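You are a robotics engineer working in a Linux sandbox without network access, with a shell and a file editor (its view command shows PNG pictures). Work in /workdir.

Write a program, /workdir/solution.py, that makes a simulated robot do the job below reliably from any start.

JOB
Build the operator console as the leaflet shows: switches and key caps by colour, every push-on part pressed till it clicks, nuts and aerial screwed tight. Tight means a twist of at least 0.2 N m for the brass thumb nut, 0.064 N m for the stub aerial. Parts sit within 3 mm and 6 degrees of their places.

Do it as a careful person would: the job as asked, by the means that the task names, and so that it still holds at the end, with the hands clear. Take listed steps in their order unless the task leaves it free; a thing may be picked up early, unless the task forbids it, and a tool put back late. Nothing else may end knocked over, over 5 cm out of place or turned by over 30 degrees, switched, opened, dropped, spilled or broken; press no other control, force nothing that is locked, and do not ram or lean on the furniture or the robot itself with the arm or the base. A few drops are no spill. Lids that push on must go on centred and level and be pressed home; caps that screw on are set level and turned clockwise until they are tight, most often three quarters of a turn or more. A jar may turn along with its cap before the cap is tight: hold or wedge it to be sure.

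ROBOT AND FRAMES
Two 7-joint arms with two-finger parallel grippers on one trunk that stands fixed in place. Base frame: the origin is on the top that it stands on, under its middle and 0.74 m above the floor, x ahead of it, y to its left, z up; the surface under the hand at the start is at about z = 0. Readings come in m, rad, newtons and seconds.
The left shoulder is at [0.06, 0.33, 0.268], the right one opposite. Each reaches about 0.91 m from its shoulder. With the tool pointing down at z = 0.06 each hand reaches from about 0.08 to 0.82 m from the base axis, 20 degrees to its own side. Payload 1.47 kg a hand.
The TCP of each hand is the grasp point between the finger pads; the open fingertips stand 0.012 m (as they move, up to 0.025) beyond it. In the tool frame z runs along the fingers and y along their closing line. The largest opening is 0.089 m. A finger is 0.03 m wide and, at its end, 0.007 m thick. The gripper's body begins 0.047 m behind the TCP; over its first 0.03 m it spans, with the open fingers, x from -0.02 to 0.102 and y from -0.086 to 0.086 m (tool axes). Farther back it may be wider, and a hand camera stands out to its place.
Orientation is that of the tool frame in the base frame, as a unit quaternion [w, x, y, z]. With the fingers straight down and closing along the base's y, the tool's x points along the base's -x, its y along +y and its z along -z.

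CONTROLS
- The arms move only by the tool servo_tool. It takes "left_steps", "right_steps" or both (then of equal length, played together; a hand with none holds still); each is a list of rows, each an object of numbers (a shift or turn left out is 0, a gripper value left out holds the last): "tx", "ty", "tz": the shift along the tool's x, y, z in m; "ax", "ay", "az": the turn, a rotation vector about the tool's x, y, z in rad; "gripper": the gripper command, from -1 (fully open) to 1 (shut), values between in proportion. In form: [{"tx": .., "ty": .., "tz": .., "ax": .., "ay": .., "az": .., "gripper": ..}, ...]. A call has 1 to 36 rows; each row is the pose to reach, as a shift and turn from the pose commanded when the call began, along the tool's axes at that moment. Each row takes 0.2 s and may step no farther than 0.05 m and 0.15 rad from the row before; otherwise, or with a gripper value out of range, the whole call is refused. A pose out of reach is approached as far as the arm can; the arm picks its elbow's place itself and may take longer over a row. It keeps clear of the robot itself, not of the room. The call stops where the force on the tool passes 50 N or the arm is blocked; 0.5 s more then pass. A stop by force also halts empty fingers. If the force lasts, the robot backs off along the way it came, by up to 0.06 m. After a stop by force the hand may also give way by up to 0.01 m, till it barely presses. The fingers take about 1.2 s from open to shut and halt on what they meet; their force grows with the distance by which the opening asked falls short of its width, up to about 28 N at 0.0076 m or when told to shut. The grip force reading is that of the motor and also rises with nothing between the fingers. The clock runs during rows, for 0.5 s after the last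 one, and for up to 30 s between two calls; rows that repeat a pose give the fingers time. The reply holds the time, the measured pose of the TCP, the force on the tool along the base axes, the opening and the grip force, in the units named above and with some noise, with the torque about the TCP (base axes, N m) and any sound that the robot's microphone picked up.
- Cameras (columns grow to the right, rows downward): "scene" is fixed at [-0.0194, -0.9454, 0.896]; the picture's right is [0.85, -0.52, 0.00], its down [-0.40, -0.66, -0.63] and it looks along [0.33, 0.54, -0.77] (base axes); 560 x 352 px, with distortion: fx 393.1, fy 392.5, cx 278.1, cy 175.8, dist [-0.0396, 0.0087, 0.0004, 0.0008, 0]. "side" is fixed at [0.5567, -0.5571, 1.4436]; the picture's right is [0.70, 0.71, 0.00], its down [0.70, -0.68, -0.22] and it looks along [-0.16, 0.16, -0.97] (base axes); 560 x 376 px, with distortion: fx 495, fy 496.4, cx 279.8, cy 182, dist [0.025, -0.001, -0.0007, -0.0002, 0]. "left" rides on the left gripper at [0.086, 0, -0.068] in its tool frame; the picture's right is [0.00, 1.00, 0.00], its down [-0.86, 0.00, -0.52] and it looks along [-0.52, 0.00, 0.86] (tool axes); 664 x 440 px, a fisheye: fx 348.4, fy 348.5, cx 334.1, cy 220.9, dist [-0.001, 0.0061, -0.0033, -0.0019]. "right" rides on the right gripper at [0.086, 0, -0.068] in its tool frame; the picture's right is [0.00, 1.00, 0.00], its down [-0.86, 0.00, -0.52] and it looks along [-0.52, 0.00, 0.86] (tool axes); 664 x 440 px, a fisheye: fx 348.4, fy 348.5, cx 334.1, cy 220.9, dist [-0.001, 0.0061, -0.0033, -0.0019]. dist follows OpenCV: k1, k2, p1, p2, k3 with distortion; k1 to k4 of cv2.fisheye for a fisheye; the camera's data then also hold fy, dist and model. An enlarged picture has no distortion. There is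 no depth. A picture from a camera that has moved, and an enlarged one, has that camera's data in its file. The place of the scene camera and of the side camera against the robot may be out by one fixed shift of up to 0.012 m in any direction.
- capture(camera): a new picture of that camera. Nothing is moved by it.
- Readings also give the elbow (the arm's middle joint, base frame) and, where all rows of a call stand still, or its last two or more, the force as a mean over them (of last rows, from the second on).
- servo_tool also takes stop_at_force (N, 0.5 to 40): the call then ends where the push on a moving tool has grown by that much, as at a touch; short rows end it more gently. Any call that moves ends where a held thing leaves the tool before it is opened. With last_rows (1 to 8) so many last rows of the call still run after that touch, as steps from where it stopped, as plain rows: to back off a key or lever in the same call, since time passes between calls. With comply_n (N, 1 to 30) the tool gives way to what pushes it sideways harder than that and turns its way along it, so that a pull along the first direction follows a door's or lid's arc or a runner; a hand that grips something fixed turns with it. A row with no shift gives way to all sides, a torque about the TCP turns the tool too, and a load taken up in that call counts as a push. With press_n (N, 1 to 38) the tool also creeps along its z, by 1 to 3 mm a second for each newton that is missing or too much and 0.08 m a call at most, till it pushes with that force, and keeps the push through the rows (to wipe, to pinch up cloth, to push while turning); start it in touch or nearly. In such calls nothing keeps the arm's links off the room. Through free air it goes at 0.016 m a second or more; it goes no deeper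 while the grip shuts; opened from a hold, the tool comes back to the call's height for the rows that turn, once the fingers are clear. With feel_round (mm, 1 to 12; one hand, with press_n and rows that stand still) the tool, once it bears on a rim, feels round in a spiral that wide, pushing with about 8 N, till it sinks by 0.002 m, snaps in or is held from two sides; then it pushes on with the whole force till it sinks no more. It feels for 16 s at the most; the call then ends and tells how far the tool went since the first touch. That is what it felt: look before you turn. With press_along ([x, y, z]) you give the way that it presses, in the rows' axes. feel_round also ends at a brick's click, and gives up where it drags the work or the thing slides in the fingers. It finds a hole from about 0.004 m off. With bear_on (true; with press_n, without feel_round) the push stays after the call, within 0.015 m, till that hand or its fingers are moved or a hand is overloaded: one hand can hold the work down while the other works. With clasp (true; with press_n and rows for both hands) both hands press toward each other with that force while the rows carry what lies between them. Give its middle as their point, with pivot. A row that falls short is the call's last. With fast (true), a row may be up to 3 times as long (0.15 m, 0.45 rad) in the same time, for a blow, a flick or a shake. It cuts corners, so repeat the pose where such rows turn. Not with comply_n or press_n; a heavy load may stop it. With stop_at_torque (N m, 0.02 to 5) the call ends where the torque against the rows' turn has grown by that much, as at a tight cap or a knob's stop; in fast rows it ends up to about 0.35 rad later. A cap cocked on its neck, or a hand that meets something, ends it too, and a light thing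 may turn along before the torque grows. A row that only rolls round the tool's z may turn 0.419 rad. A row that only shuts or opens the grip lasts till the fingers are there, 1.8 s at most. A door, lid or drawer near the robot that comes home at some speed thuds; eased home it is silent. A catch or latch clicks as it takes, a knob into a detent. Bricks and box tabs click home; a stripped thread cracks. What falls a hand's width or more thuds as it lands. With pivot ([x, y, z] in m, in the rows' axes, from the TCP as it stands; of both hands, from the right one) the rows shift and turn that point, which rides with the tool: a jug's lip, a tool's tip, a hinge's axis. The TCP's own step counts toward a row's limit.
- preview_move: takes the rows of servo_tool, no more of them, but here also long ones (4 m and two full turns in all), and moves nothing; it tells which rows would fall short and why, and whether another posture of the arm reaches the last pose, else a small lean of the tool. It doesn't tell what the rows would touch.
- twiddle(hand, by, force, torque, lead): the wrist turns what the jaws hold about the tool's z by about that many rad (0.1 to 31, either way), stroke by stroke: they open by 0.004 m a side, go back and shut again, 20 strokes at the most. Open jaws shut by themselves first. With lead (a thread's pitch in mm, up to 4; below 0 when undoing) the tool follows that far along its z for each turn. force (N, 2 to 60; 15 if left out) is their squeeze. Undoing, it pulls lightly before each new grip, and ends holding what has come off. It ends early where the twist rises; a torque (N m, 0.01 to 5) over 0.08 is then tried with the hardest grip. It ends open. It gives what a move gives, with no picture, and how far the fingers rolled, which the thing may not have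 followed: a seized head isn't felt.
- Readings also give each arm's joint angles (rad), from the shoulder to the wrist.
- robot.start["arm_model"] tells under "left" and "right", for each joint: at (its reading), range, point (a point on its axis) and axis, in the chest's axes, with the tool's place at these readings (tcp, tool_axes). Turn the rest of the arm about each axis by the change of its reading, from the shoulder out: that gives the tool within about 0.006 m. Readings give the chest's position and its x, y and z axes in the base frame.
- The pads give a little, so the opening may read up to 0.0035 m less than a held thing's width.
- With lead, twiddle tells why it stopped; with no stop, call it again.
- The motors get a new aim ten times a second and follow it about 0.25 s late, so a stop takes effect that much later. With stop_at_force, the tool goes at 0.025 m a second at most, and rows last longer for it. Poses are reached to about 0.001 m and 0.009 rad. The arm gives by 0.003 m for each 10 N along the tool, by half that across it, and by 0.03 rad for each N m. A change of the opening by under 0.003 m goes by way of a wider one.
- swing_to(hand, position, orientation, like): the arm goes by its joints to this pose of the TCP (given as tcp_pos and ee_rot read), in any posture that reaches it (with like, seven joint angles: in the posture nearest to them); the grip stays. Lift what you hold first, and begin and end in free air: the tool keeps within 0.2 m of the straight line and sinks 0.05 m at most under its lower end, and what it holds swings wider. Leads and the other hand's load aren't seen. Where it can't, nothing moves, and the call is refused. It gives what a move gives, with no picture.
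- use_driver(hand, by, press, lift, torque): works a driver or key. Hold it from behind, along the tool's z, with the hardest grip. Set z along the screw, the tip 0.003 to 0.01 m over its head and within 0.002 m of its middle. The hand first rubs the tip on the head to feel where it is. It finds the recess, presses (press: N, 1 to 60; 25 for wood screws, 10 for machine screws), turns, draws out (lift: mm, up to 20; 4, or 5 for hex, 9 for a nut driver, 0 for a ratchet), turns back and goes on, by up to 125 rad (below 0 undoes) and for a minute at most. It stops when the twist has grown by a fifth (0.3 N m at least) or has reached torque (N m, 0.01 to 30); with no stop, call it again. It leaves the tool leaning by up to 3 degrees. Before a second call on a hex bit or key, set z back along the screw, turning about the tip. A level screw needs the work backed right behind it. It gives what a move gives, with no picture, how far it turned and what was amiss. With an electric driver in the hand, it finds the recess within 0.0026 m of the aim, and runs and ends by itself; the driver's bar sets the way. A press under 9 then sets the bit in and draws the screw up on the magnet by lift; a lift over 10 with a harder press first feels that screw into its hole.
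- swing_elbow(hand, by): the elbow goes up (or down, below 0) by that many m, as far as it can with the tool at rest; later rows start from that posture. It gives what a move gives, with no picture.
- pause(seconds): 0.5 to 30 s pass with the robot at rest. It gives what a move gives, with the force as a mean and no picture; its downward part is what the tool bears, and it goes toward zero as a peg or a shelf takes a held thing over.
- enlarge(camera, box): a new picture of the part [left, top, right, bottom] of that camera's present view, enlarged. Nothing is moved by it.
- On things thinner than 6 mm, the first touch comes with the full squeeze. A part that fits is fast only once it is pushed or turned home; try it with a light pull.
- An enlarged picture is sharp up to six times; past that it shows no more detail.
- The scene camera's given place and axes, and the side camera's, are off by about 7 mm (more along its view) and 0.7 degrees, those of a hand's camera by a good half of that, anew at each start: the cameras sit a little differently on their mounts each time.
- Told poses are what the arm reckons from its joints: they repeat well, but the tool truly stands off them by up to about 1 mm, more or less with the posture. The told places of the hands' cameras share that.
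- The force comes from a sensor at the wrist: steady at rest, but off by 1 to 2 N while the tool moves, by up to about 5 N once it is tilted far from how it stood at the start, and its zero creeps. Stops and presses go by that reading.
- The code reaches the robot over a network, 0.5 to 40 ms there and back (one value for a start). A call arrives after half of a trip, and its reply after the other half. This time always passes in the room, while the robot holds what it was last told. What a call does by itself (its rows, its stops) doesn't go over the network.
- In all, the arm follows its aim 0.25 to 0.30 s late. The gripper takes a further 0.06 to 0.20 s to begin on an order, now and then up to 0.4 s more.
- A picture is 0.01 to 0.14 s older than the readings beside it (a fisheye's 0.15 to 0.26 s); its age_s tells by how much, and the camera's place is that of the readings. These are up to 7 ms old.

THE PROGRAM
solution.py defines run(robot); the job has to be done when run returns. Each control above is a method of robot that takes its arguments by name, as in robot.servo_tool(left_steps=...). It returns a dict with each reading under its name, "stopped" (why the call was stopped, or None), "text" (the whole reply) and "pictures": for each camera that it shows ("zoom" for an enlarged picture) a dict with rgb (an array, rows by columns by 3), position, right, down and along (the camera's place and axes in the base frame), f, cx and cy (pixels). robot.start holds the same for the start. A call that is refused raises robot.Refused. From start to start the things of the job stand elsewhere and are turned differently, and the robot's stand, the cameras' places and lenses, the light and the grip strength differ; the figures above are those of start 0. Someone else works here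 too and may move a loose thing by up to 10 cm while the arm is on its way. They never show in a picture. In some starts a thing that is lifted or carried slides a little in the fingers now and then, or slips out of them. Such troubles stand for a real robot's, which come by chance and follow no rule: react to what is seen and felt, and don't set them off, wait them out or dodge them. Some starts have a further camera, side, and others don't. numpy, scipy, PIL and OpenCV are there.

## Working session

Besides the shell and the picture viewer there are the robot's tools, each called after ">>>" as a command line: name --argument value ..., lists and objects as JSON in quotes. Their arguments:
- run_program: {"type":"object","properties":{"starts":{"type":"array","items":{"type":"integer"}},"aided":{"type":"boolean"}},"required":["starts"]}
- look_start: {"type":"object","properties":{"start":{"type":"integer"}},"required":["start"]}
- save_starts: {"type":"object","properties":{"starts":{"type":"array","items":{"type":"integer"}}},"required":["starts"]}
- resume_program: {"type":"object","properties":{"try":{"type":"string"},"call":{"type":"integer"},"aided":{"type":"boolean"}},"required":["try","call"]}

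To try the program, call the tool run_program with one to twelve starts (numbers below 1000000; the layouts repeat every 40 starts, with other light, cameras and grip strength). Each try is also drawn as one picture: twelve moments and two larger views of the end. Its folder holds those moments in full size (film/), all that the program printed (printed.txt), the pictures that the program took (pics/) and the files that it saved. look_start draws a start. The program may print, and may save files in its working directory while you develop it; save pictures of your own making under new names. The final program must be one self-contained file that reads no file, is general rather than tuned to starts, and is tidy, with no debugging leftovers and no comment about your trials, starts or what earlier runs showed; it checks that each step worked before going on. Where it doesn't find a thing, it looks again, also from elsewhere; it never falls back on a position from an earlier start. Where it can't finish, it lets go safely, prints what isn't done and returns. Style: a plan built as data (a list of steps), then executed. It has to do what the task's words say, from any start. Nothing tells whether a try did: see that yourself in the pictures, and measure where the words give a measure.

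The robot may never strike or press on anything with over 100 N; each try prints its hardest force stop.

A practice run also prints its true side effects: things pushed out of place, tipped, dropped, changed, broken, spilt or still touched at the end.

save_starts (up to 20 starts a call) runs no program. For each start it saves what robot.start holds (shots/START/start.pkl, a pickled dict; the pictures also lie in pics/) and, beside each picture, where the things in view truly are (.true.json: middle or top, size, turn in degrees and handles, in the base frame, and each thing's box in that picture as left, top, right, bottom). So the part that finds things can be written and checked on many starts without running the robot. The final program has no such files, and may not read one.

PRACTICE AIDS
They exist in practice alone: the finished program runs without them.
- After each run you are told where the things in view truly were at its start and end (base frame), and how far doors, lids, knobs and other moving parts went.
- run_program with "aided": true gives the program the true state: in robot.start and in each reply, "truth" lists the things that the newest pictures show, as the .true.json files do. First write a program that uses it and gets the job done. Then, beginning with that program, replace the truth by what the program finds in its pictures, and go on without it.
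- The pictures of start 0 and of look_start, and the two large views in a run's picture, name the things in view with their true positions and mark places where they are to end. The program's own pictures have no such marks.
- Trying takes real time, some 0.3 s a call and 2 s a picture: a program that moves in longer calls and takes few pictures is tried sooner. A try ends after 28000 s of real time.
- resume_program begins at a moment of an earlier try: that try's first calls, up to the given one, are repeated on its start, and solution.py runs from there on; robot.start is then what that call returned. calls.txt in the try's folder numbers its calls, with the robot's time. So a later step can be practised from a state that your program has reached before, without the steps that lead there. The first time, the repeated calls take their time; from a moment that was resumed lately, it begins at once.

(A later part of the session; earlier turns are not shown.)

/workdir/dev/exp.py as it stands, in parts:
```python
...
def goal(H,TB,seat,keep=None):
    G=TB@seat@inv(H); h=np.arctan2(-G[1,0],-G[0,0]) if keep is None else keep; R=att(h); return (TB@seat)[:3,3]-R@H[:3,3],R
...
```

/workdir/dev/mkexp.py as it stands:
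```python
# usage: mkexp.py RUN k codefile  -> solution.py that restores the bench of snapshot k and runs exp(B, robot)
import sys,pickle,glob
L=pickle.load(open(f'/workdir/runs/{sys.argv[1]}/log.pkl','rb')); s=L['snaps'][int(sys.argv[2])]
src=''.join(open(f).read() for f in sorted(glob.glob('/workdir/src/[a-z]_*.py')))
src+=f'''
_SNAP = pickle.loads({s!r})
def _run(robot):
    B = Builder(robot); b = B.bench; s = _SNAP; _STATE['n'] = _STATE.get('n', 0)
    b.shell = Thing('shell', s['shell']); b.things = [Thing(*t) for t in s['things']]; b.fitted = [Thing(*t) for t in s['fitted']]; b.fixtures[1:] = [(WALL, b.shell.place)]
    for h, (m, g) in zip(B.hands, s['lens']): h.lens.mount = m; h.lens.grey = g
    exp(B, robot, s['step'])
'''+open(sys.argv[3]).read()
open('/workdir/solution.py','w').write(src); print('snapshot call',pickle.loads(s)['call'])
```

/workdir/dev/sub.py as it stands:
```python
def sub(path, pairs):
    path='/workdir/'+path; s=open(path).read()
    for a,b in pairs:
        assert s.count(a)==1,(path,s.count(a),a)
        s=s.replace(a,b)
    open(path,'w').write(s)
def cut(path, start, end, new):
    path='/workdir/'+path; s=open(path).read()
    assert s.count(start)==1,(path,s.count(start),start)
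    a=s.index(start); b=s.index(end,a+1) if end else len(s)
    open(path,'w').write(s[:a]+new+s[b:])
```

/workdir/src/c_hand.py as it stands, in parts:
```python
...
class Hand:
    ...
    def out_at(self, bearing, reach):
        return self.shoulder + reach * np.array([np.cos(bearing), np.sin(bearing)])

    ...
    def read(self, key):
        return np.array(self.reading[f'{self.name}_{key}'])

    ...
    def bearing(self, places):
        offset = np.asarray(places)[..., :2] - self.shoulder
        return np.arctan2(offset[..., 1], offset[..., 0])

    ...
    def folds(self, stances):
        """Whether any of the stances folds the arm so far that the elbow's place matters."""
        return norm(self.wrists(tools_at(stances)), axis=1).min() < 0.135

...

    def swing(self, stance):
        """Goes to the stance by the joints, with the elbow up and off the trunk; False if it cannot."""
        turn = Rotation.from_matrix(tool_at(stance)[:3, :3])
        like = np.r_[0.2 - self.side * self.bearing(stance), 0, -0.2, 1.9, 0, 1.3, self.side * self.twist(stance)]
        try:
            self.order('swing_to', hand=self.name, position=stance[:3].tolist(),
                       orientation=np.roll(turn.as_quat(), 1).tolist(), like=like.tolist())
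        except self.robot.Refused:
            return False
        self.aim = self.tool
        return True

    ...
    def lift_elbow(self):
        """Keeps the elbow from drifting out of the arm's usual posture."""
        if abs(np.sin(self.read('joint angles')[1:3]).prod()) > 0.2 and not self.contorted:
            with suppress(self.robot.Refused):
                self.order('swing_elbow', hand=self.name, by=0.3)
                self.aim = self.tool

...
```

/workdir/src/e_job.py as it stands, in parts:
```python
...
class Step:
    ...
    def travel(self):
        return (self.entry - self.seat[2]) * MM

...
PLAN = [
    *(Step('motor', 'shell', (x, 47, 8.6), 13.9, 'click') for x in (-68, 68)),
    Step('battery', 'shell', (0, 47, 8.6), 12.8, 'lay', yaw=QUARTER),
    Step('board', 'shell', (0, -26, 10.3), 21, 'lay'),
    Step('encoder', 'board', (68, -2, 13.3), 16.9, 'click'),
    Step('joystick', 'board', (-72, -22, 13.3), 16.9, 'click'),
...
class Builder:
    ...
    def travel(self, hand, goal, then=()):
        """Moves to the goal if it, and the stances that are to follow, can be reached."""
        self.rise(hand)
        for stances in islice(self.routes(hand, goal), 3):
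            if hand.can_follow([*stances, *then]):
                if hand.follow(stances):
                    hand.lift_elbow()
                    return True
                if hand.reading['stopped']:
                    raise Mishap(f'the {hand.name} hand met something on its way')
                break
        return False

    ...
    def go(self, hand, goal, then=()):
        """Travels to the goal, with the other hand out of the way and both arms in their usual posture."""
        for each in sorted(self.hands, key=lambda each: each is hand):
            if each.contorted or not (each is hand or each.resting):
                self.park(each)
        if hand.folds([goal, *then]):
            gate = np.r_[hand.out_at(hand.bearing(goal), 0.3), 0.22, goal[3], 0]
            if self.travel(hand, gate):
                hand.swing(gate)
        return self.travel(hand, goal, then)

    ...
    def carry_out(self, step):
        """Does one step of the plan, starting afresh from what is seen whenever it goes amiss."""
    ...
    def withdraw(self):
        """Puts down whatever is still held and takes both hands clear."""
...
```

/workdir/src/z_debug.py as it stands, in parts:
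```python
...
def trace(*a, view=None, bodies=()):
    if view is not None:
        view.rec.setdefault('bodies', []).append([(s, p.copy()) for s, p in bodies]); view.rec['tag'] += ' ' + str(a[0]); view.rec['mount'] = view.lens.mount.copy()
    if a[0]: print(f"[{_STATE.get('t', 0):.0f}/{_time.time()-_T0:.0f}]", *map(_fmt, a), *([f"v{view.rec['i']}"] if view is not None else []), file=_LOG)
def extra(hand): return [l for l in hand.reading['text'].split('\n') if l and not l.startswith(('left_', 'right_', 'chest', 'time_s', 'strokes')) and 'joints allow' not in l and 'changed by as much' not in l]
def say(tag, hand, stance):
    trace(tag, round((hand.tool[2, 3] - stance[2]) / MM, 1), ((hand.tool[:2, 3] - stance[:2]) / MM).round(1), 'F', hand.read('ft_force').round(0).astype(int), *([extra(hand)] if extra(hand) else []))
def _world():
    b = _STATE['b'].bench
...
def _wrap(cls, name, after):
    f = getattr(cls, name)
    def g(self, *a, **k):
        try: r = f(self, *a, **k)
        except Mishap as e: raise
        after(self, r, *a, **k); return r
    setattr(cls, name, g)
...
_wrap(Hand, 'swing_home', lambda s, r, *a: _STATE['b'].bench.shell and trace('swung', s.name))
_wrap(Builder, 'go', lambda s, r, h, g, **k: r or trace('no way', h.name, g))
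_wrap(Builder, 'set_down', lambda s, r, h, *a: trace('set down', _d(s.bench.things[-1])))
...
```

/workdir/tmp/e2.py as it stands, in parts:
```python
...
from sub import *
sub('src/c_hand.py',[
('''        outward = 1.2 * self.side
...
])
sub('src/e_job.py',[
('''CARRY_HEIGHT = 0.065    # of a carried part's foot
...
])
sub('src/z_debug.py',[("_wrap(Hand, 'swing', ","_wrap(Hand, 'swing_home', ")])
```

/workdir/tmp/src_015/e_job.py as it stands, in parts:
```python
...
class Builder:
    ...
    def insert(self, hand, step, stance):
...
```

>>> run_program --starts '[152,85,89,81,90,91,86,97,94,80,83,87]'

```text
start 152: the program ran to its end; ended at 1661 s after 937 calls; force stops 0; side effects: none; picture: runs/028_start152/film.png
truly, at the start (base frame, m): battery pack middle [0.425, 0.047, 0.01], turned -1.0 degrees; circuit board middle [0.062, -0.527, 0.009], turned 74.0 degrees; face plate middle [0.253, 0.05, 0.009], turned -100.0 degrees; rumble motor middle [0.42, -0.128, 0.011], turned 167.0 degrees; brass thumb nut middle [0.39, 0.115, 0.008], turned -29.0 degrees; rumble motor middle [0.443, -0.376, 0.011], turned -12.0 degrees; brass thumb nut middle [0.412, -0.027, 0.008], turned -111.0 degrees; joystick module middle [0.441, -0.194, 0.018], turned 132.0 degrees; joystick grip middle [0.447, -0.433, 0.019], turned 137.0 degrees; encoder module middle [0.583, -0.55, 0.017], turned 23.0 degrees; speed knob middle [0.492, -0.673, 0.008], turned -156.0 degrees; green key switch middle [0.251, -0.502, 0.016], turned -58.0 degrees; green key cap middle [0.29, -0.558, 0.007], turned -141.0 degrees; yellow key switch middle [0.166, -0.396, 0.016], turned -21.0 degrees; yellow key cap middle [0.204, -0.609, 0.007], turned -62.0 degrees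; blue key switch middle [0.419, -0.543, 0.016], turned -15.0 degrees
truly, at the end (base frame, m): battery pack middle [0.333, -0.265, 0.018], turned -90.0 degrees; circuit board middle [0.26, -0.264, 0.019], turned -90.0 degrees; face plate middle [0.286, -0.264, 0.04], turned -90.0 degrees; rumble motor middle [0.333, -0.332, 0.019], turned 121.0 degrees; brass thumb nut middle [0.316, -0.376, 0.042], turned -67.0 degrees; rumble motor middle [0.332, -0.196, 0.019], turned 86.0 degrees; brass thumb nut middle [0.315, -0.152, 0.042], turned -148.0 degrees; joystick module middle [0.264, -0.192, 0.031], turned 90.0 degrees; joystick grip middle [0.264, -0.192, 0.057], turned -148.0 degrees; encoder module middle [0.284, -0.332, 0.03], turned -1.0 degrees; speed knob middle [0.284, -0.332, 0.045], turned -110.0 degrees; green key switch middle [0.242, -0.238, 0.029], turned 89.0 degrees; green key cap middle [0.242, -0.238, 0.044], turned -27.0 degrees; yellow key switch middle [0.242, -0.268, 0.029], turned 89.0 degrees; yellow key cap middle [0.242, -0.268, 0.044], turned 118.0 degrees; blue key switch middle [0.242, -0.298, 0.029], turned 90.0 degrees
joystick: the fingers did not close on the joystick
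joystick: the joystick is no longer where it was
aerial: the aerial has slid in the fingers
The console is built.

start 85: the program ran to its end; ended at 906 s after 710 calls; force stops 0; side effects: none; picture: runs/028_start85/film.png
truly, at the start (base frame, m): battery pack middle [0.46, -0.032, 0.01], turned 88.0 degrees; circuit board middle [0.09, -0.538, 0.009], turned 112.0 degrees; face plate middle [0.234, 0.019, 0.009], turned -170.0 degrees; rumble motor middle [0.397, 0.174, 0.011], turned 61.0 degrees; brass thumb nut middle [0.632, -0.048, 0.008], turned 180.0 degrees; rumble motor middle [0.553, -0.031, 0.011], turned -177.0 degrees; brass thumb nut middle [0.521, 0.051, 0.008], turned -92.0 degrees; joystick module middle [0.412, 0.054, 0.018], turned 138.0 degrees; joystick grip middle [0.5, -0.606, 0.019], turned 72.0 degrees; encoder module middle [0.292, -0.733, 0.017], turned -5.0 degrees; speed knob middle [0.354, -0.7, 0.008], turned 33.0 degrees; green key switch middle [0.189, -0.471, 0.016], turned 99.0 degrees; green key cap middle [0.312, -0.511, 0.007], turned -86.0 degrees; yellow key switch middle [0.365, -0.454, 0.016], turned -127.0 degrees; yellow key cap middle [0.296, -0.691, 0.007], turned -176.0 degrees; blue key switch middle [0.227, -0.522, 0.016], turned 96.0 degrees
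truly, at the end (base frame, m): battery pack middle [0.333, -0.265, 0.018], turned 90.0 degrees; circuit board middle [0.259, -0.264, 0.019], turned -90.0 degrees; face plate middle [0.234, 0.019, 0.009], turned -170.0 degrees; rumble motor middle [0.332, -0.333, 0.019], turned -29.0 degrees; brass thumb nut middle [0.632, -0.048, 0.008], turned 180.0 degrees; rumble motor middle [0.332, -0.197, 0.019], turned -177.0 degrees; brass thumb nut middle [0.521, 0.051, 0.008], turned -92.0 degrees; joystick module middle [0.263, -0.192, 0.031], turned 90.0 degrees; joystick grip middle [0.5, -0.606, 0.019], turned 72.0 degrees; encoder module middle [0.283, -0.332, 0.03], turned 89.0 degrees; speed knob middle [0.354, -0.7, 0.008], turned 33.0 degrees; green key switch middle [0.189, -0.471, 0.016], turned 99.0 degrees; green key cap middle [0.312, -0.511, 0.007], turned -86.0 degrees; yellow key switch middle [0.365, -0.454, 0.016], turned -127.0 degrees; yellow key cap middle [0.296, -0.691, 0.007], turned -176.0 degrees; blue key switch middle [0.36, -0.085, 0.016], turned 90.0 degrees
blue switch: the right hand was stopped on its way
blue switch: the right hand was stopped on its way
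blue switch: the right hand was stopped on its way
blue switch: the right hand was stopped on its way
blue switch: the right hand was stopped on its way
blue switch: the right hand was stopped on its way
blue switch: the right hand was stopped on its way
blue switch: the right hand was stopped on its way
blue switch: the right hand was stopped on its way
blue switch: the right hand was stopped on its way
blue switch: the right hand was stopped on its way
blue switch: the right hand was stopped on its way
Stopped: the blue switch could not be fitted. Not fitted: blue switch, yellow switch, green switch, plate, nut, nut, red cap, blue cap, yellow cap, green cap, knob, grip, aerial.

start 89: the program ran to its end; ended at 1433 s after 870 calls; force stops 0; side effects: none; picture: runs/028_start89/film.png
truly, at the start (base frame, m): battery pack middle [0.447, 0.429, 0.01], turned -112.0 degrees; circuit board middle [0.109, -0.116, 0.009], turned -91.0 degrees; face plate middle [0.116, 0.507, 0.009], turned 6.0 degrees; rumble motor middle [0.429, 0.186, 0.011], turned 155.0 degrees; brass thumb nut middle [0.383, 0.363, 0.008], turned 59.0 degrees; rumble motor middle [0.385, 0.558, 0.011], turned 154.0 degrees; brass thumb nut middle [0.449, 0.253, 0.008], turned 150.0 degrees; joystick module middle [0.422, 0.034, 0.018], turned -82.0 degrees; joystick grip middle [0.212, -0.054, 0.019], turned -167.0 degrees; encoder module middle [0.203, -0.222, 0.017], turned -2.0 degrees; speed knob middle [0.367, -0.2, 0.008], turned 165.0 degrees; green key switch middle [0.44, -0.141, 0.016], turned -128.0 degrees; green key cap middle [0.289, -0.155, 0.007], turned -80.0 degrees; yellow key switch middle [0.275, -0.075, 0.016], turned -70.0 degrees; yellow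 key cap middle [0.485, -0.144, 0.007], turned -102.0 degrees; blue key switch middle [0.362, -0.295, 0.016], turned -75.0 degrees
truly, at the end (base frame, m): battery pack middle [0.332, 0.136, 0.018], turned -90.0 degrees; circuit board middle [0.259, 0.136, 0.019], turned -90.0 degrees; face plate middle [0.285, 0.135, 0.04], turned -90.0 degrees; rumble motor middle [0.332, 0.204, 0.019], turned 178.0 degrees; brass thumb nut middle [0.314, 0.248, 0.042], turned 29.0 degrees; rumble motor middle [0.332, 0.068, 0.019], turned 109.0 degrees; brass thumb nut middle [0.315, 0.024, 0.042], turned 93.0 degrees; joystick module middle [0.263, 0.208, 0.031], turned 0.0 degrees; joystick grip middle [0.263, 0.208, 0.057], turned -133.0 degrees; encoder module middle [0.284, 0.068, 0.03], turned 90.0 degrees; speed knob middle [0.284, 0.068, 0.045], turned -157.0 degrees; green key switch middle [0.241, 0.162, 0.029], turned 0.0 degrees; green key cap middle [0.241, 0.162, 0.044], turned -125.0 degrees; yellow key switch middle [0.241, 0.132, 0.029], turned 1.0 degrees; yellow key cap middle [0.241, 0.132, 0.044], turned -147.0 degrees; blue key switch middle [0.241, 0.102, 0.029], turned 0.0 degrees
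battery: the battery has slid in the fingers
aerial: the aerial has slid in the fingers
The console is built.

start 81: the program ran to its end; ended at 1470 s after 852 calls; force stops 0; side effects: none; picture: runs/028_start81/film.png
truly, at the start (base frame, m): battery pack middle [0.66, 0.031, 0.01], turned 15.0 degrees; circuit board middle [0.129, -0.471, 0.009], turned -175.0 degrees; face plate middle [0.16, 0.023, 0.009], turned 81.0 degrees; rumble motor middle [0.362, 0.033, 0.011], turned 126.0 degrees; brass thumb nut middle [0.541, -0.016, 0.008], turned 171.0 degrees; rumble motor middle [0.479, -0.356, 0.011], turned 45.0 degrees; brass thumb nut middle [0.398, -0.06, 0.008], turned -148.0 degrees; joystick module middle [0.172, -0.25, 0.018], turned -154.0 degrees; joystick grip middle [0.319, -0.628, 0.019], turned -94.0 degrees; encoder module middle [0.399, -0.652, 0.017], turned -4.0 degrees; speed knob middle [0.516, -0.798, 0.008], turned 167.0 degrees; green key switch middle [0.283, -0.573, 0.016], turned 83.0 degrees; green key cap middle [0.364, -0.613, 0.007], turned -108.0 degrees; yellow key switch middle [0.35, -0.511, 0.016], turned -60.0 degrees; yellow key cap middle [0.559, -0.608, 0.007], turned -86.0 degrees; blue key switch middle [0.341, -0.564, 0.016], turned 162.0 degrees
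truly, at the end (base frame, m): battery pack middle [0.383, -0.313, 0.018], turned -90.0 degrees; circuit board middle [0.31, -0.313, 0.019], turned -90.0 degrees; face plate middle [0.336, -0.313, 0.04], turned -89.0 degrees; rumble motor middle [0.382, -0.245, 0.019], turned 59.0 degrees; brass thumb nut middle [0.365, -0.201, 0.042], turned 157.0 degrees; rumble motor middle [0.383, -0.381, 0.019], turned 1.0 degrees; brass thumb nut middle [0.366, -0.425, 0.042], turned 139.0 degrees; joystick module middle [0.314, -0.241, 0.031], turned -180.0 degrees; joystick grip middle [0.314, -0.241, 0.057], turned -18.0 degrees; encoder module middle [0.335, -0.381, 0.03], turned 1.0 degrees; speed knob middle [0.335, -0.381, 0.045], turned -147.0 degrees; green key switch middle [0.292, -0.287, 0.029], turned -179.0 degrees; green key cap middle [0.292, -0.287, 0.044], turned -17.0 degrees; yellow key switch middle [0.292, -0.317, 0.029], turned 0.0 degrees; yellow key cap middle [0.292, -0.317, 0.044], turned -18.0 degrees; blue key switch middle [0.292, -0.347, 0.029], turned -179.0 degrees
The console is built.

start 90: the program ran to its end; ended at 1528 s after 881 calls; force stops 0; side effects: none; picture: runs/028_start90/film.png
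truly, at the start (base frame, m): battery pack middle [0.673, 0.043, 0.01], turned 151.0 degrees; circuit board middle [0.109, -0.546, 0.009], turned 57.0 degrees; face plate middle [0.253, 0.119, 0.009], turned -107.0 degrees; rumble motor middle [0.408, 0.145, 0.011], turned -153.0 degrees; brass thumb nut middle [0.559, 0.19, 0.008], turned 94.0 degrees; rumble motor middle [0.532, 0.035, 0.011], turned -133.0 degrees; brass thumb nut middle [0.555, 0.092, 0.008], turned 21.0 degrees; joystick module middle [0.48, 0.08, 0.018], turned -90.0 degrees; joystick grip middle [0.499, -0.511, 0.019], turned -83.0 degrees; encoder module middle [0.358, -0.674, 0.017], turned 93.0 degrees; speed knob middle [0.474, -0.612, 0.008], turned 10.0 degrees; green key switch middle [0.238, -0.523, 0.016], turned -78.0 degrees; green key cap middle [0.343, -0.379, 0.007], turned -90.0 degrees; yellow key switch middle [0.222, -0.345, 0.016], turned -35.0 degrees; yellow key cap middle [0.275, -0.593, 0.007], turned 67.0 degrees; blue key switch middle [0.406, -0.662, 0.016], turned -167.0 degrees
truly, at the end (base frame, m): battery pack middle [0.383, -0.216, 0.018], turned -90.0 degrees; circuit board middle [0.309, -0.215, 0.019], turned -91.0 degrees; face plate middle [0.334, -0.215, 0.04], turned -90.0 degrees; rumble motor middle [0.382, -0.283, 0.019], turned 162.0 degrees; brass thumb nut middle [0.365, -0.103, 0.042], turned 37.0 degrees; rumble motor middle [0.382, -0.147, 0.019], turned -178.0 degrees; brass thumb nut middle [0.365, -0.327, 0.042], turned -64.0 degrees; joystick module middle [0.314, -0.143, 0.031], turned 179.0 degrees; joystick grip middle [0.314, -0.143, 0.057], turned -43.0 degrees; encoder module middle [0.332, -0.283, 0.03], turned 90.0 degrees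; speed knob middle [0.332, -0.283, 0.045], turned 54.0 degrees; green key switch middle [0.291, -0.189, 0.029], turned 90.0 degrees; green key cap middle [0.291, -0.189, 0.044], turned -90.0 degrees; yellow key switch middle [0.291, -0.219, 0.029], turned 89.0 degrees; yellow key cap middle [0.291, -0.219, 0.044], turned -159.0 degrees; blue key switch middle [0.291, -0.249, 0.029], turned -1.0 degrees
joystick: the joystick has slid in the fingers
The console is built.

start 91: the program ran to its end; ended at 1407 s after 831 calls; force stops 0; side effects: none; picture: runs/028_start91/film.png
truly, at the start (base frame, m): battery pack middle [0.396, 0.191, 0.01], turned -135.0 degrees; circuit board middle [0.182, -0.531, 0.009], turned -104.0 degrees; face plate middle [0.24, 0.081, 0.009], turned 86.0 degrees; rumble motor middle [0.586, -0.038, 0.011], turned 59.0 degrees; brass thumb nut middle [0.432, 0.092, 0.008], turned -101.0 degrees; rumble motor middle [0.482, -0.095, 0.011], turned 133.0 degrees; brass thumb nut middle [0.398, 0.004, 0.008], turned -101.0 degrees; joystick module middle [0.585, 0.095, 0.018], turned 16.0 degrees; joystick grip middle [0.193, -0.354, 0.019], turned -55.0 degrees; encoder module middle [0.444, -0.61, 0.017], turned 143.0 degrees; speed knob middle [0.48, -0.4, 0.008], turned 74.0 degrees; green key switch middle [0.324, -0.462, 0.016], turned 178.0 degrees; green key cap middle [0.474, -0.347, 0.007], turned 113.0 degrees; yellow key switch middle [0.26, -0.398, 0.016], turned 8.0 degrees; yellow key cap middle [0.437, -0.67, 0.007], turned -53.0 degrees; blue key switch middle [0.366, -0.636, 0.016], turned -130.0 degrees
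truly, at the end (base frame, m): battery pack middle [0.381, -0.215, 0.018], turned 90.0 degrees; circuit board middle [0.308, -0.216, 0.019], turned -90.0 degrees; face plate middle [0.333, -0.216, 0.04], turned -90.0 degrees; rumble motor middle [0.381, -0.283, 0.019], turned -31.0 degrees; brass thumb nut middle [0.364, -0.103, 0.042], turned 151.0 degrees; rumble motor middle [0.381, -0.147, 0.019], turned 155.0 degrees; brass thumb nut middle [0.364, -0.327, 0.042], turned 176.0 degrees; joystick module middle [0.312, -0.144, 0.031], turned -1.0 degrees; joystick grip middle [0.312, -0.144, 0.057], turned -25.0 degrees; encoder module middle [0.331, -0.284, 0.03], turned 180.0 degrees; speed knob middle [0.331, -0.284, 0.045], turned 120.0 degrees; green key switch middle [0.29, -0.19, 0.029], turned -90.0 degrees; green key cap middle [0.29, -0.19, 0.044], turned -112.0 degrees; yellow key switch middle [0.29, -0.22, 0.029], turned 180.0 degrees; yellow key cap middle [0.29, -0.22, 0.044], turned 82.0 degrees; blue key switch middle [0.289, -0.25, 0.029], turned 0.0 degrees
The console is built.

start 86: the program ran to its end; ended at 1370 s after 814 calls; force stops 0; side effects: none; picture: runs/028_start86/film.png
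truly, at the start (base frame, m): battery pack middle [0.519, 0.307, 0.01], turned 74.0 degrees; circuit board middle [0.216, -0.377, 0.009], turned -64.0 degrees; face plate middle [0.309, 0.236, 0.009], turned -100.0 degrees; rumble motor middle [0.462, 0.065, 0.011], turned -66.0 degrees; brass thumb nut middle [0.519, 0.151, 0.008], turned 173.0 degrees; rumble motor middle [0.5, -0.004, 0.011], turned 76.0 degrees; brass thumb nut middle [0.633, 0.155, 0.008], turned -127.0 degrees; joystick module middle [0.469, 0.179, 0.018], turned 142.0 degrees; joystick grip middle [0.492, -0.141, 0.019], turned -125.0 degrees; encoder module middle [0.486, -0.404, 0.017], turned -161.0 degrees; speed knob middle [0.415, -0.566, 0.008], turned -19.0 degrees; green key switch middle [0.347, -0.438, 0.016], turned -168.0 degrees; green key cap middle [0.383, -0.32, 0.007], turned -115.0 degrees; yellow key switch middle [0.47, -0.253, 0.016], turned -116.0 degrees; yellow key cap middle [0.48, -0.494, 0.007], turned -33.0 degrees; blue key switch middle [0.252, -0.521, 0.016], turned -130.0 degrees
truly, at the end (base frame, m): battery pack middle [0.383, -0.114, 0.018], turned 91.0 degrees; circuit board middle [0.31, -0.115, 0.019], turned -90.0 degrees; face plate middle [0.336, -0.115, 0.04], turned -90.0 degrees; rumble motor middle [0.382, -0.046, 0.019], turned -21.0 degrees; brass thumb nut middle [0.366, -0.227, 0.042], turned 117.0 degrees; rumble motor middle [0.383, -0.182, 0.019], turned 98.0 degrees; brass thumb nut middle [0.365, -0.003, 0.042], turned 175.0 degrees; joystick module middle [0.314, -0.043, 0.031], turned -90.0 degrees; joystick grip middle [0.314, -0.043, 0.057], turned -65.0 degrees; encoder module middle [0.334, -0.183, 0.03], turned -178.0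 degrees; speed knob middle [0.334, -0.183, 0.045], turned 34.0 degrees; green key switch middle [0.292, -0.089, 0.029], turned -90.0 degrees; green key cap middle [0.292, -0.089, 0.044], turned -47.0 degrees; yellow key switch middle [0.292, -0.119, 0.029], turned 0.0 degrees; yellow key cap middle [0.292, -0.119, 0.044], turned 79.0 degrees; blue key switch middle [0.292, -0.149, 0.029], turned 0.0 degrees
The console is built.

start 97: the program ran to its end; ended at 1420 s after 847 calls; force stops 0; side effects: none; picture: runs/028_start97/film.png
truly, at the start (base frame, m): battery pack middle [0.363, 0.562, 0.01], turned 161.0 degrees; circuit board middle [0.155, -0.153, 0.009], turned 19.0 degrees; face plate middle [0.337, 0.348, 0.009], turned 176.0 degrees; rumble motor middle [0.663, 0.314, 0.011], turned -121.0 degrees; brass thumb nut middle [0.556, 0.447, 0.008], turned -133.0 degrees; rumble motor middle [0.508, 0.278, 0.011], turned 142.0 degrees; brass thumb nut middle [0.552, 0.283, 0.008], turned -88.0 degrees; joystick module middle [0.477, 0.202, 0.018], turned -168.0 degrees; joystick grip middle [0.466, -0.292, 0.019], turned -169.0 degrees; encoder module middle [0.326, -0.258, 0.017], turned -160.0 degrees; speed knob middle [0.507, -0.373, 0.008], turned -78.0 degrees; green key switch middle [0.483, -0.136, 0.016], turned 145.0 degrees; green key cap middle [0.478, -0.089, 0.007], turned 110.0 degrees; yellow key switch middle [0.483, -0.015, 0.016], turned -110.0 degrees; yellow key cap middle [0.298, -0.169, 0.007], turned -91.0 degrees; blue key switch middle [0.321, -0.333, 0.016], turned 143.0 degrees
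truly, at the end (base frame, m): battery pack middle [0.383, 0.085, 0.018], turned 90.0 degrees; circuit board middle [0.31, 0.085, 0.019], turned -90.0 degrees; face plate middle [0.336, 0.084, 0.04], turned -90.0 degrees; rumble motor middle [0.382, 0.153, 0.019], turned -121.0 degrees; brass thumb nut middle [0.365, 0.197, 0.042], turned 177.0 degrees; rumble motor middle [0.382, 0.017, 0.019], turned -103.0 degrees; brass thumb nut middle [0.365, -0.027, 0.042], turned 148.0 degrees; joystick module middle [0.313, 0.157, 0.031], turned -90.0 degrees; joystick grip middle [0.313, 0.157, 0.057], turned -132.0 degrees; encoder module middle [0.334, 0.017, 0.03], turned -180.0 degrees; speed knob middle [0.334, 0.017, 0.045], turned -47.0 degrees; green key switch middle [0.292, 0.111, 0.029], turned -90.0 degrees; green key cap middle [0.292, 0.111, 0.044], turned 66.0 degrees; yellow key switch middle [0.292, 0.081, 0.029], turned 0.0 degrees; yellow key cap middle [0.292, 0.081, 0.044], turned -113.0 degrees; blue key switch middle [0.292, 0.051, 0.029], turned 180.0 degrees
motor: the motor has slid in the fingers
motor: the motor has slid in the fingers
The console is built.

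start 94: the program ran to its end; ended at 1514 s after 832 calls; force stops 0; side effects: none; picture: runs/028_start94/film.png
truly, at the start (base frame, m): battery pack middle [0.437, 0.286, 0.01], turned -32.0 degrees; circuit board middle [0.155, -0.457, 0.009], turned -164.0 degrees; face plate middle [0.217, 0.107, 0.009], turned -5.0 degrees; rumble motor middle [0.13, -0.07, 0.011], turned 89.0 degrees; brass thumb nut middle [0.411, 0.018, 0.008], turned 170.0 degrees; rumble motor middle [0.437, 0.212, 0.011], turned 137.0 degrees; brass thumb nut middle [0.46, 0.09, 0.008], turned -35.0 degrees; joystick module middle [0.413, 0.162, 0.018], turned -160.0 degrees; joystick grip middle [0.455, -0.508, 0.019], turned 151.0 degrees; encoder module middle [0.484, -0.582, 0.017], turned 1.0 degrees; speed knob middle [0.579, -0.453, 0.008], turned -126.0 degrees; green key switch middle [0.241, -0.351, 0.016], turned -113.0 degrees; green key cap middle [0.422, -0.392, 0.007], turned -68.0 degrees; yellow key switch middle [0.294, -0.347, 0.016], turned 27.0 degrees; yellow key cap middle [0.396, -0.558, 0.007], turned 116.0 degrees; blue key switch middle [0.322, -0.44, 0.016], turned 135.0 degrees
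truly, at the end (base frame, m): battery pack middle [0.333, -0.166, 0.018], turned -90.0 degrees; circuit board middle [0.26, -0.165, 0.019], turned -90.0 degrees; face plate middle [0.285, -0.166, 0.04], turned -91.0 degrees; rumble motor middle [0.332, -0.233, 0.019], turned -2.0 degrees; brass thumb nut middle [0.315, -0.277, 0.042], turned 106.0 degrees; rumble motor middle [0.332, -0.097, 0.019], turned 114.0 degrees; brass thumb nut middle [0.315, -0.053, 0.042], turned -100.0 degrees; joystick module middle [0.264, -0.093, 0.031], turned -90.0 degrees; joystick grip middle [0.264, -0.093, 0.057], turned -150.0 degrees; encoder module middle [0.283, -0.233, 0.03], turned 90.0 degrees; speed knob middle [0.283, -0.233, 0.045], turned -52.0 degrees; green key switch middle [0.242, -0.138, 0.029], turned 0.0 degrees; green key cap middle [0.242, -0.138, 0.044], turned 89.0 degrees; yellow key switch middle [0.242, -0.168, 0.029], turned 90.0 degrees; yellow key cap middle [0.242, -0.168, 0.044], turned -131.0 degrees; blue key switch middle [0.241, -0.198, 0.029], turned -90.0 degrees
The console is built.

start 80: the program ran to its end; ended at 1455 s after 832 calls; force stops 0; side effects: none; picture: runs/028_start80/film.png
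truly, at the start (base frame, m): battery pack middle [0.507, -0.023, 0.01], turned -110.0 degrees; circuit board middle [0.275, -0.595, 0.009], turned -92.0 degrees; face plate middle [0.212, -0.014, 0.009], turned -23.0 degrees; rumble motor middle [0.421, -0.129, 0.011], turned -118.0 degrees; brass thumb nut middle [0.526, 0.077, 0.008], turned -148.0 degrees; rumble motor middle [0.486, -0.37, 0.011], turned 29.0 degrees; brass thumb nut middle [0.486, -0.212, 0.008], turned -103.0 degrees; joystick module middle [0.487, -0.096, 0.018], turned -63.0 degrees; joystick grip middle [0.15, -0.621, 0.019], turned 28.0 degrees; encoder module middle [0.351, -0.78, 0.017], turned -2.0 degrees; speed knob middle [0.381, -0.717, 0.008], turned 0.0 degrees; green key switch middle [0.349, -0.598, 0.016], turned -100.0 degrees; green key cap middle [0.376, -0.48, 0.007], turned -55.0 degrees; yellow key switch middle [0.415, -0.506, 0.016], turned -87.0 degrees; yellow key cap middle [0.523, -0.603, 0.007], turned -67.0 degrees; blue key switch middle [0.445, -0.604, 0.016], turned -102.0 degrees
truly, at the end (base frame, m): battery pack middle [0.382, -0.315, 0.018], turned -90.0 degrees; circuit board middle [0.31, -0.314, 0.019], turned -90.0 degrees; face plate middle [0.335, -0.314, 0.04], turned -90.0 degrees; rumble motor middle [0.382, -0.246, 0.019], turned -96.0 degrees; brass thumb nut middle [0.365, -0.426, 0.042], turned 86.0 degrees; rumble motor middle [0.382, -0.382, 0.019], turned 74.0 degrees; brass thumb nut middle [0.365, -0.202, 0.042], turned -135.0 degrees; joystick module middle [0.314, -0.242, 0.031], turned -90.0 degrees; joystick grip middle [0.314, -0.242, 0.057], turned 147.0 degrees; encoder module middle [0.334, -0.382, 0.03], turned 91.0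 degrees; speed knob middle [0.334, -0.382, 0.045], turned 67.0 degrees; green key switch middle [0.292, -0.288, 0.029], turned 0.0 degrees; green key cap middle [0.292, -0.288, 0.044], turned 125.0 degrees; yellow key switch middle [0.292, -0.318, 0.029], turned 90.0 degrees; yellow key cap middle [0.292, -0.318, 0.044], turned 22.0 degrees; blue key switch middle [0.292, -0.348, 0.029], turned 180.0 degrees
encoder: the encoder has slid in the fingers
nut: the nut has slid in the fingers
The console is built.

start 83: the program ran to its end; ended at 1431 s after 844 calls; force stops 0; side effects: none; picture: runs/028_start83/film.png
truly, at the start (base frame, m): battery pack middle [0.546, 0.33, 0.01], turned 121.0 degrees; circuit board middle [0.22, -0.44, 0.009], turned 173.0 degrees; face plate middle [0.277, 0.198, 0.009], turned -167.0 degrees; rumble motor middle [0.488, -0.012, 0.011], turned -109.0 degrees; brass thumb nut middle [0.5, 0.186, 0.008], turned 164.0 degrees; rumble motor middle [0.5, -0.115, 0.011], turned 150.0 degrees; brass thumb nut middle [0.469, 0.11, 0.008], turned -54.0 degrees; joystick module middle [0.177, -0.114, 0.018], turned 99.0 degrees; joystick grip middle [0.384, -0.525, 0.019], turned 83.0 degrees; encoder module middle [0.192, -0.306, 0.017], turned -148.0 degrees; speed knob middle [0.231, -0.555, 0.008], turned 17.0 degrees; green key switch middle [0.355, -0.412, 0.016], turned 101.0 degrees; green key cap middle [0.422, -0.334, 0.007], turned 130.0 degrees; yellow key switch middle [0.212, -0.187, 0.016], turned -6.0 degrees; yellow key cap middle [0.49, -0.508, 0.007], turned -15.0 degrees; blue key switch middle [0.402, -0.467, 0.016], turned -151.0 degrees
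truly, at the end (base frame, m): battery pack middle [0.382, -0.115, 0.018], turned 91.0 degrees; circuit board middle [0.308, -0.115, 0.019], turned -89.0 degrees; face plate middle [0.334, -0.114, 0.04], turned -90.0 degrees; rumble motor middle [0.382, -0.182, 0.019], turned -63.0 degrees; brass thumb nut middle [0.363, -0.003, 0.042], turned 137.0 degrees; rumble motor middle [0.38, -0.046, 0.019], turned -165.0 degrees; brass thumb nut middle [0.365, -0.227, 0.042], turned -112.0 degrees; joystick module middle [0.311, -0.043, 0.031], turned 90.0 degrees; joystick grip middle [0.311, -0.043, 0.057], turned -172.0 degrees; encoder module middle [0.333, -0.183, 0.03], turned -90.0 degrees; speed knob middle [0.333, -0.183, 0.045], turned 115.0 degrees; green key switch middle [0.29, -0.089, 0.029], turned -179.0 degrees; green key cap middle [0.29, -0.089, 0.044], turned -139.0 degrees; yellow key switch middle [0.29, -0.119, 0.029], turned 1.0 degrees; yellow key cap middle [0.29, -0.119, 0.044], turned 120.0 degrees; blue key switch middle [0.29, -0.149, 0.029], turned -180.0 degrees
blue cap: the blue cap has slid in the fingers
The console is built.

start 87: the program ran to its end; ended at 1411 s after 830 calls; force stops 0; side effects: none; picture: runs/028_start87/film.png
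truly, at the start (base frame, m): battery pack middle [0.437, 0.394, 0.01], turned -82.0 degrees; circuit board middle [0.132, -0.162, 0.009], turned -63.0 degrees; face plate middle [0.236, 0.438, 0.009], turned -90.0 degrees; rumble motor middle [0.46, 0.269, 0.011], turned -67.0 degrees; brass thumb nut middle [0.576, 0.435, 0.008], turned 176.0 degrees; rumble motor middle [0.328, 0.254, 0.011], turned 60.0 degrees; brass thumb nut middle [0.373, 0.366, 0.008], turned -95.0 degrees; joystick module middle [0.48, 0.175, 0.018], turned 140.0 degrees; joystick grip middle [0.518, -0.258, 0.019], turned 91.0 degrees; encoder module middle [0.497, -0.054, 0.017], turned -116.0 degrees; speed knob middle [0.281, -0.281, 0.008], turned -53.0 degrees; green key switch middle [0.291, -0.174, 0.016], turned -39.0 degrees; green key cap middle [0.463, -0.173, 0.007], turned 159.0 degrees; yellow key switch middle [0.257, -0.094, 0.016], turned 52.0 degrees; yellow key cap middle [0.43, -0.377, 0.007], turned 10.0 degrees; blue key switch middle [0.251, -0.13, 0.016], turned -23.0 degrees
truly, at the end (base frame, m): battery pack middle [0.382, 0.086, 0.018], turned -90.0 degrees; circuit board middle [0.309, 0.086, 0.019], turned -90.0 degrees; face plate middle [0.335, 0.087, 0.04], turned -90.0 degrees; rumble motor middle [0.381, 0.154, 0.019], turned -44.0 degrees; brass thumb nut middle [0.364, 0.198, 0.042], turned 149.0 degrees; rumble motor middle [0.383, 0.018, 0.019], turned 128.0 degrees; brass thumb nut middle [0.366, -0.026, 0.042], turned 173.0 degrees; joystick module middle [0.313, 0.158, 0.031], turned -180.0 degrees; joystick grip middle [0.313, 0.158, 0.057], turned 152.0 degrees; encoder module middle [0.334, 0.018, 0.03], turned -90.0 degrees; speed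 knob middle [0.334, 0.018, 0.045], turned -45.0 degrees; green key switch middle [0.291, 0.112, 0.029], turned -90.0 degrees; green key cap middle [0.291, 0.112, 0.044], turned -155.0 degrees; yellow key switch middle [0.291, 0.082, 0.029], turned 0.0 degrees; yellow key cap middle [0.291, 0.082, 0.044], turned 101.0 degrees; blue key switch middle [0.291, 0.052, 0.029], turned 0.0 degrees
red cap: the red cap has slid in the fingers
aerial: the aerial has slid in the fingers
The console is built.
```

```bash
cd /workdir; grep -n "===== red switch" -A48 runs/028_start85/log.txt | grep -vE "\] (whole|deck) " | cut -c1-170; grep -c preview runs/028_start85/log.txt; grep "===== blue" runs/028_start85/log.txt;  for d in runs/028_*; do grep -HE '!!|REFUSED|undo|top[0-9 ]' $d/log.txt | cut -c6-150 | head -4; done
```

```text
112:[400/605] ===== red switch call 313
113-[406/615] measured red switch(0.243,-0.574,31;0.84) moved [-0.3, -0.3] v47
114-[414/624] held 0.37 [0.1, 0.399, -0.671] free 0.33 [-0.5, 0.8, -0.6]mm [43, 169, 28]mrad v48
115-[416/626] picked right w 0.0151 gf 27.90 [0.24, -0.57, 0.1, 2.12, -0.0] q [-0.6, -0.3, -0.3, 2.8, -0.2, 0.7, 0.2]
116-[424/637] elbow right [-1.1, -0.4] [-1.1, -0.4] [0.0, 0.0, 0.0] 
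117-[426/642] held 0.46 [-0.57, -0.228, -3.533] free 0.45 [-0.9, -0.2, 0.3]mm [6, 10, -2]mrad v49
120-[426/642] guide 0.97 [0.0, 0.0, 0.0]mm [0, 0, 0]mrad v49
121-[426/642] held 0.44 [-0.693, -0.377, -2.834] free 0.51 [-2.8, -0.7, 3.1]mm [-5, -40, -9]mrad v49
122-[432/649] over 5.60 [-0.0, 1.1] F [0, 0, 0]
123-[433/652] touch 0.10 [-0.3, -0.1] F [0, 0, 1] ['heard: snap']
126-[438/659] guide 0.96 [0.0, 0.0, 0.0]mm [0, 0, 0]mrad v50
127-[438/659] after 0.79 [0.0, 0.0, 0.2]mm [0, 0, 2]mrad v50
128-[438/659] ===== blue switch call 349
129-[446/667] elbow right [-1.7, -1.2] [-0.6, -0.4] [-0.2, 0.3, 0.7] 
130-[447/670] measured blue switch(0.227,-0.522,6;0.68) moved [0.3, -0.8] v51
131-[457/681] held 0.41 [0.289, 0.209, -2.835] free 0.40 [0.6, 0.3, -0.8]mm [28, 79, 10]mrad v52
132-[459/683] picked right w 0.0151 gf 27.50 [0.23, -0.52, 0.1, -3.05, 0.0] q [-0.5, -0.6, -0.4, 3.0, -0.3, 0.8, -0.7]
133-[463/690] elbow right [-0.7, 0.6] [-0.6, 0.3] [0.0, -0.2, -0.3] 
134-[467/695] elbow right [-1.0, 0.4] [-1.0, 0.4] [0.0, 0.0, -0.1] 
135-[468/697] MISHAP the right hand was stopped on its way
136-[480/712] set down blue switch(0.360,-0.085,90;1.00)
137-[488/720] measured blue switch(0.359,-0.085,-1;0.77) moved [-0.7, -0.2] v53
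138-[498/731] held 0.21 [0.468, 0.126, -2.01] free 0.31 [-6.1, 0.9, 8.4]mm [92, 49, -3]mrad v54
139-[500/733] picked right w 0.0151 gf 27.80 [0.36, -0.08, 0.1, -1.58, -0.0] q [-0.1, -0.1, 0.8, 2.5, 0.1, 0.7, -0.9]
140-[508/744] elbow right [-0.8, 0.7] [-0.6, 0.2] [-0.4, -0.2, 0.0] 
141-[512/750] elbow right [-1.1, 0.4] [-1.1, 0.4] [0.0, 0.0, -0.1] 
142-[513/752] MISHAP the right hand was stopped on its way
143-[524/764] set down blue switch(0.360,-0.085,90;1.00)
144-[528/769] measured blue switch(0.360,-0.086,0;0.63) moved [0.3, -1.0] v55
145-[538/780] held 0.44 [0.554, 0.638, 0.412] free 0.34 [0.1, 1.8, 0.3]mm [81, 52, 7]mrad v56
146-[539/782] picked right w 0.0149 gf 27.60 [0.36, -0.09, 0.1, -3.13, 0.0] q [-0.3, -0.1, 1.0, 2.5, 0.1, 0.7, 0.6]
147-[544/788] elbow right [-0.7, 0.6] [-0.6, 0.1] [0.3, 0.1, -0.7] 
148-[548/794] elbow right [-1.0, 0.4] [-1.0, 0.4] [0.2, 0.1, 0.3] 
149-[549/796] MISHAP the right hand was stopped on its way
150-[560/810] set down blue switch(0.360,-0.085,90;1.00)
151-[564/816] measured blue switch(0.361,-0.085,-0;0.64) moved [0.7, -0.7] v57
152-[574/826] held 0.49 [0.436, 0.67, -2.64] free 0.47 [0.6, 0.3, -0.8]mm [-17, 85, -18]mrad v58
153-[575/828] picked right w 0.0151 gf 27.70 [0.36, -0.09, 0.1, 3.14, -0.0] q [-0.3, -0.1, 1.0, 2.5, 0.1, 0.7, 0.6]
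154-[580/834] elbow right [-0.7, 0.6] [-0.6, 0.1] [0.2, 0.4, 0.4] 
155-[584/839] elbow right [-1.0, 0.4] [-1.0, 0.4] [0.2, 0.0, 0.2] 
156-[585/841] MISHAP the right hand was stopped on its way
157-[596/853] set down blue switch(0.360,-0.085,90;1.00)
158-[600/859] measured blue switch(0.360,-0.085,-0;0.63) moved [0.3, -0.6] v59
159-[610/870] held 0.47 [0.361, 0.604, -3.007] free 0.47 [0.7, 0.1, -1.0]mm [-28, 78, -19]mrad v60
160-[612/872] picked right w 0.0151 gf 27.50 [0.36, -0.08, 0.1, 3.14, -0.0] q [-0.1, -0.1, 0.8, 2.5, 0.1, 0.7, 0.6]
0
[438/659] ===== blue switch call 349
028_start152/log.txt:[215/359] top 0.20 [0.0, -0.1] F [-1, -1, 1] ['heard: snap']
```

```bash
cd /workdir; python3 - <<'E'
import sys; sys.path.insert(0,'dev')
from sub import *
sub('src/c_hand.py',[
("""    def swing(self, stance):
        \"\"\"Goes to the stance by the joints, with the elbow up and off the trunk; False if it cannot.\"\"\"
""","""    def swing(self, stance, splay=0.0):
        \"\"\"Goes to the stance by the joints, the elbow up or splayed off the trunk; False if it cannot.\"\"\"
"""),
("np.r_[0.2 - self.side * self.bearing(stance), 0, -0.2, 1.9,","np.r_[splay - self.side * self.bearing(stance), 0, -splay, 1.9,"),
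("axis=1).min() < 0.135","axis=1).min() < 0.145"),
("folds the arm so far that the elbow's place matters","folds the arm so far that the elbow has to go aside"),
])
sub('src/e_job.py',[
("""        if hand.folds([goal, *then]):
            gate = np.r_[hand.out_at(hand.bearing(goal), 0.3), 0.22, goal[3], 0]
            if self.travel(hand, gate):
                hand.swing(gate)
""","""        for stances, splay in (([hand.stance], 0), ([goal, *then], 0.8)):
            gate = np.r_[hand.out_at(hand.bearing(stances[0]), 0.25), 0.2, stances[0][3], 0]
            if hand.folds(stances) and self.travel(hand, gate):
                hand.swing(gate, splay)
"""),
("""                    hand.lift_elbow()
""","""                    if not hand.folds([goal, *then]):
                        hand.lift_elbow()
"""),
])
sub('src/z_debug.py',[("def say(tag, hand, stance):\n    trace(tag,","def say(tag, hand, stance):\n    if tag == 'over' and hand.folds([stance]): trace('folded', hand.read('joint angles').round(2).tolist())\n    trace(tag,"),
("_wrap(Builder, 'go'","_wrap(Hand, 'swing', lambda s, r, st, *a: a and trace('gate', r, s.read('joint angles').round(2).tolist()))\n_wrap(Builder, 'go'")])
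E
cat > tmp/e1.py <<'E'
def exp(B, robot, k):
    for step in PLAN[k:k + 3]: B.carry_out(step)
    B.withdraw()
E
python3 dev/mkexp.py 028_start85 7 tmp/e1.py
```

```text
snapshot call 349
```

>>> resume_program --try "028_start85" --call 349

```text
start 85: the program ran to its end; ended at 580 s after 129 calls; force stops 0; side effects: none; picture: runs/029_start85/film.png
truly, at the start (base frame, m): battery pack middle [0.46, -0.032, 0.01], turned 88.0 degrees; circuit board middle [0.09, -0.538, 0.009], turned 112.0 degrees; face plate middle [0.234, 0.019, 0.009], turned -170.0 degrees; rumble motor middle [0.397, 0.174, 0.011], turned 61.0 degrees; brass thumb nut middle [0.632, -0.048, 0.008], turned 180.0 degrees; rumble motor middle [0.553, -0.031, 0.011], turned -177.0 degrees; brass thumb nut middle [0.521, 0.051, 0.008], turned -92.0 degrees; joystick module middle [0.412, 0.054, 0.018], turned 138.0 degrees; joystick grip middle [0.5, -0.606, 0.019], turned 72.0 degrees; encoder module middle [0.292, -0.733, 0.017], turned -5.0 degrees; speed knob middle [0.354, -0.7, 0.008], turned 33.0 degrees; green key switch middle [0.189, -0.471, 0.016], turned 99.0 degrees; green key cap middle [0.312, -0.511, 0.007], turned -86.0 degrees; yellow key switch middle [0.365, -0.454, 0.016], turned -127.0 degrees; yellow key cap middle [0.296, -0.691, 0.007], turned -176.0 degrees; blue key switch middle [0.227, -0.522, 0.016], turned 96.0 degrees
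truly, at the end (base frame, m): battery pack middle [0.333, -0.265, 0.018], turned 90.0 degrees; circuit board middle [0.259, -0.266, 0.019], turned -90.0 degrees; face plate middle [0.234, 0.019, 0.009], turned -170.0 degrees; rumble motor middle [0.332, -0.333, 0.019], turned -29.0 degrees; brass thumb nut middle [0.632, -0.048, 0.008], turned 180.0 degrees; rumble motor middle [0.332, -0.197, 0.019], turned -177.0 degrees; brass thumb nut middle [0.521, 0.051, 0.008], turned -92.0 degrees; joystick module middle [0.263, -0.194, 0.031], turned 90.0 degrees; joystick grip middle [0.5, -0.606, 0.019], turned 72.0 degrees; encoder module middle [0.283, -0.334, 0.03], turned 89.0 degrees; speed knob middle [0.354, -0.7, 0.008], turned 33.0 degrees; green key switch middle [0.241, -0.24, 0.029], turned -90.0 degrees; green key cap middle [0.312, -0.511, 0.007], turned -86.0 degrees; yellow key switch middle [0.241, -0.27, 0.029], turned 0.0 degrees; yellow key cap middle [0.296, -0.691, 0.007], turned -176.0 degrees; blue key switch middle [0.241, -0.3, 0.029], turned 90.0 degrees
```

```bash
cd /workdir; grep -vE "\] (whole|deck|guide|held) " runs/029_start85/log.txt | cut -c1-170
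```

```text
[0/410] ===== blue switch call 2
[443/414] elbow right [-1.2, -0.8] [-0.8, -0.3] [-0.3, -0.2, -0.5] 
[444/416] gate True [-0.43, -0.85, 0.38, 2.76, 0.31, 1.21, 1.29]
[447/420] measured blue switch(0.227,-0.521,6;0.78) moved [0.2, -0.4] v0
[458/431] picked right w 0.0151 gf 28.00 [0.23, -0.52, 0.1, 1.68, 0.0] q [-0.8, -0.6, -0.1, 3.0, -0.1, 0.7, 0.7]
[462/435] elbow right [-0.9, 0.4] [-0.8, 0.2] [0.1, -0.2, -0.1] 
[463/436] gate True [0.22, -0.8, -0.04, 2.77, -0.04, 1.16, 1.77]
[468/446] folded [0.78, -1.06, -1.04, 3.16, -1.04, 1.06, 2.37]
[468/446] over 6.60 [-0.1, -0.1] F [0, 0, 0]
[470/449] touch -0.10 [0.3, -0.2] F [0, 0, 0] ['heard: snap']
[475/455] after 0.82 [0.1, 0.0, 0.3]mm [0, 0, -1]mrad v3
[475/455] ===== yellow switch call 37
[480/460] elbow right [-1.1, -0.8] [-0.8, -0.2] [0.0, -1.1, -0.5] 
[482/461] gate True [-0.28, -0.86, 0.4, 2.76, 0.31, 1.22, 1.45]
[485/465] measured yellow switch(0.364,-0.453,53;0.81) moved [-0.2, 0.3] v4
[495/474] picked right w 0.0149 gf 27.90 [0.36, -0.45, 0.1, 2.49, 0.0] q [-0.4, -0.2, -0.0, 2.7, -0.0, 0.7, 0.3]
[501/481] gate True [0.73, -0.84, -0.36, 2.76, -0.28, 1.2, -0.98]
[509/490] folded [0.85, -0.89, -0.9, 3.16, -0.9, 0.89, -0.69]
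[509/490] over 5.80 [-0.6, -0.4] F [0, 0, 0]
[511/493] touch 0.20 [0.1, -0.5] F [0, 0, -1] ['heard: snap']
[516/500] after 0.86 [-0.1, 0.0, 0.2]mm [0, 0, -1]mrad v7
[516/500] ===== green switch call 73
[521/505] elbow right [-1.0, -0.7] [-0.8, -0.3] [-0.3, -0.2, -0.5] 
[521/505] gate True [0.73, -0.84, -0.36, 2.76, -0.28, 1.2, -0.98]
[528/511] elbow right [-0.8, -0.3] [-0.8, -0.2] [-0.1, 0.3, -0.1] 
[530/512] gate True [-0.4, -0.85, -0.38, 2.76, -0.3, 1.21, 0.84]
[533/516] measured green switch(0.188,-0.471,10;0.84) moved [0.5, 0.2] v8
[544/531] picked right w 0.0149 gf 27.90 [0.19, -0.47, 0.1, 1.74, 0.0] q [-0.1, -1.3, -0.9, 3.1, -0.9, 1.3, 1.2]
[547/535] elbow right [-1.1, -0.8] [-0.8, -0.2] [0.1, 0.0, 0.0] 
[548/538] gate True [-1.18, -0.83, 0.3, 2.76, 0.24, 1.19, 0.35]
[556/548] elbow right [-0.8, 0.3] [-0.8, 0.2] [-0.1, -0.1, -0.1] 
[557/551] gate True [0.79, -0.82, -0.29, 2.76, -0.23, 1.19, -0.89]
[564/563] folded [0.75, -0.68, -0.49, 3.16, -0.52, 0.65, -0.79]
[564/563] over 5.60 [-0.0, 0.2] F [0, 0, 0]
[565/566] touch 1.20 [0.1, -0.1] F [0, 2, -1] ['heard: snap']
[570/574] after 0.83 [-0.1, 0.0, 0.3]mm [0, 0, -2]mrad v11
[579/584] elbow right [0.2, -1.3] [0.1, -0.8] [0.4, 0.0, -0.1] 
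[580/584] end
```

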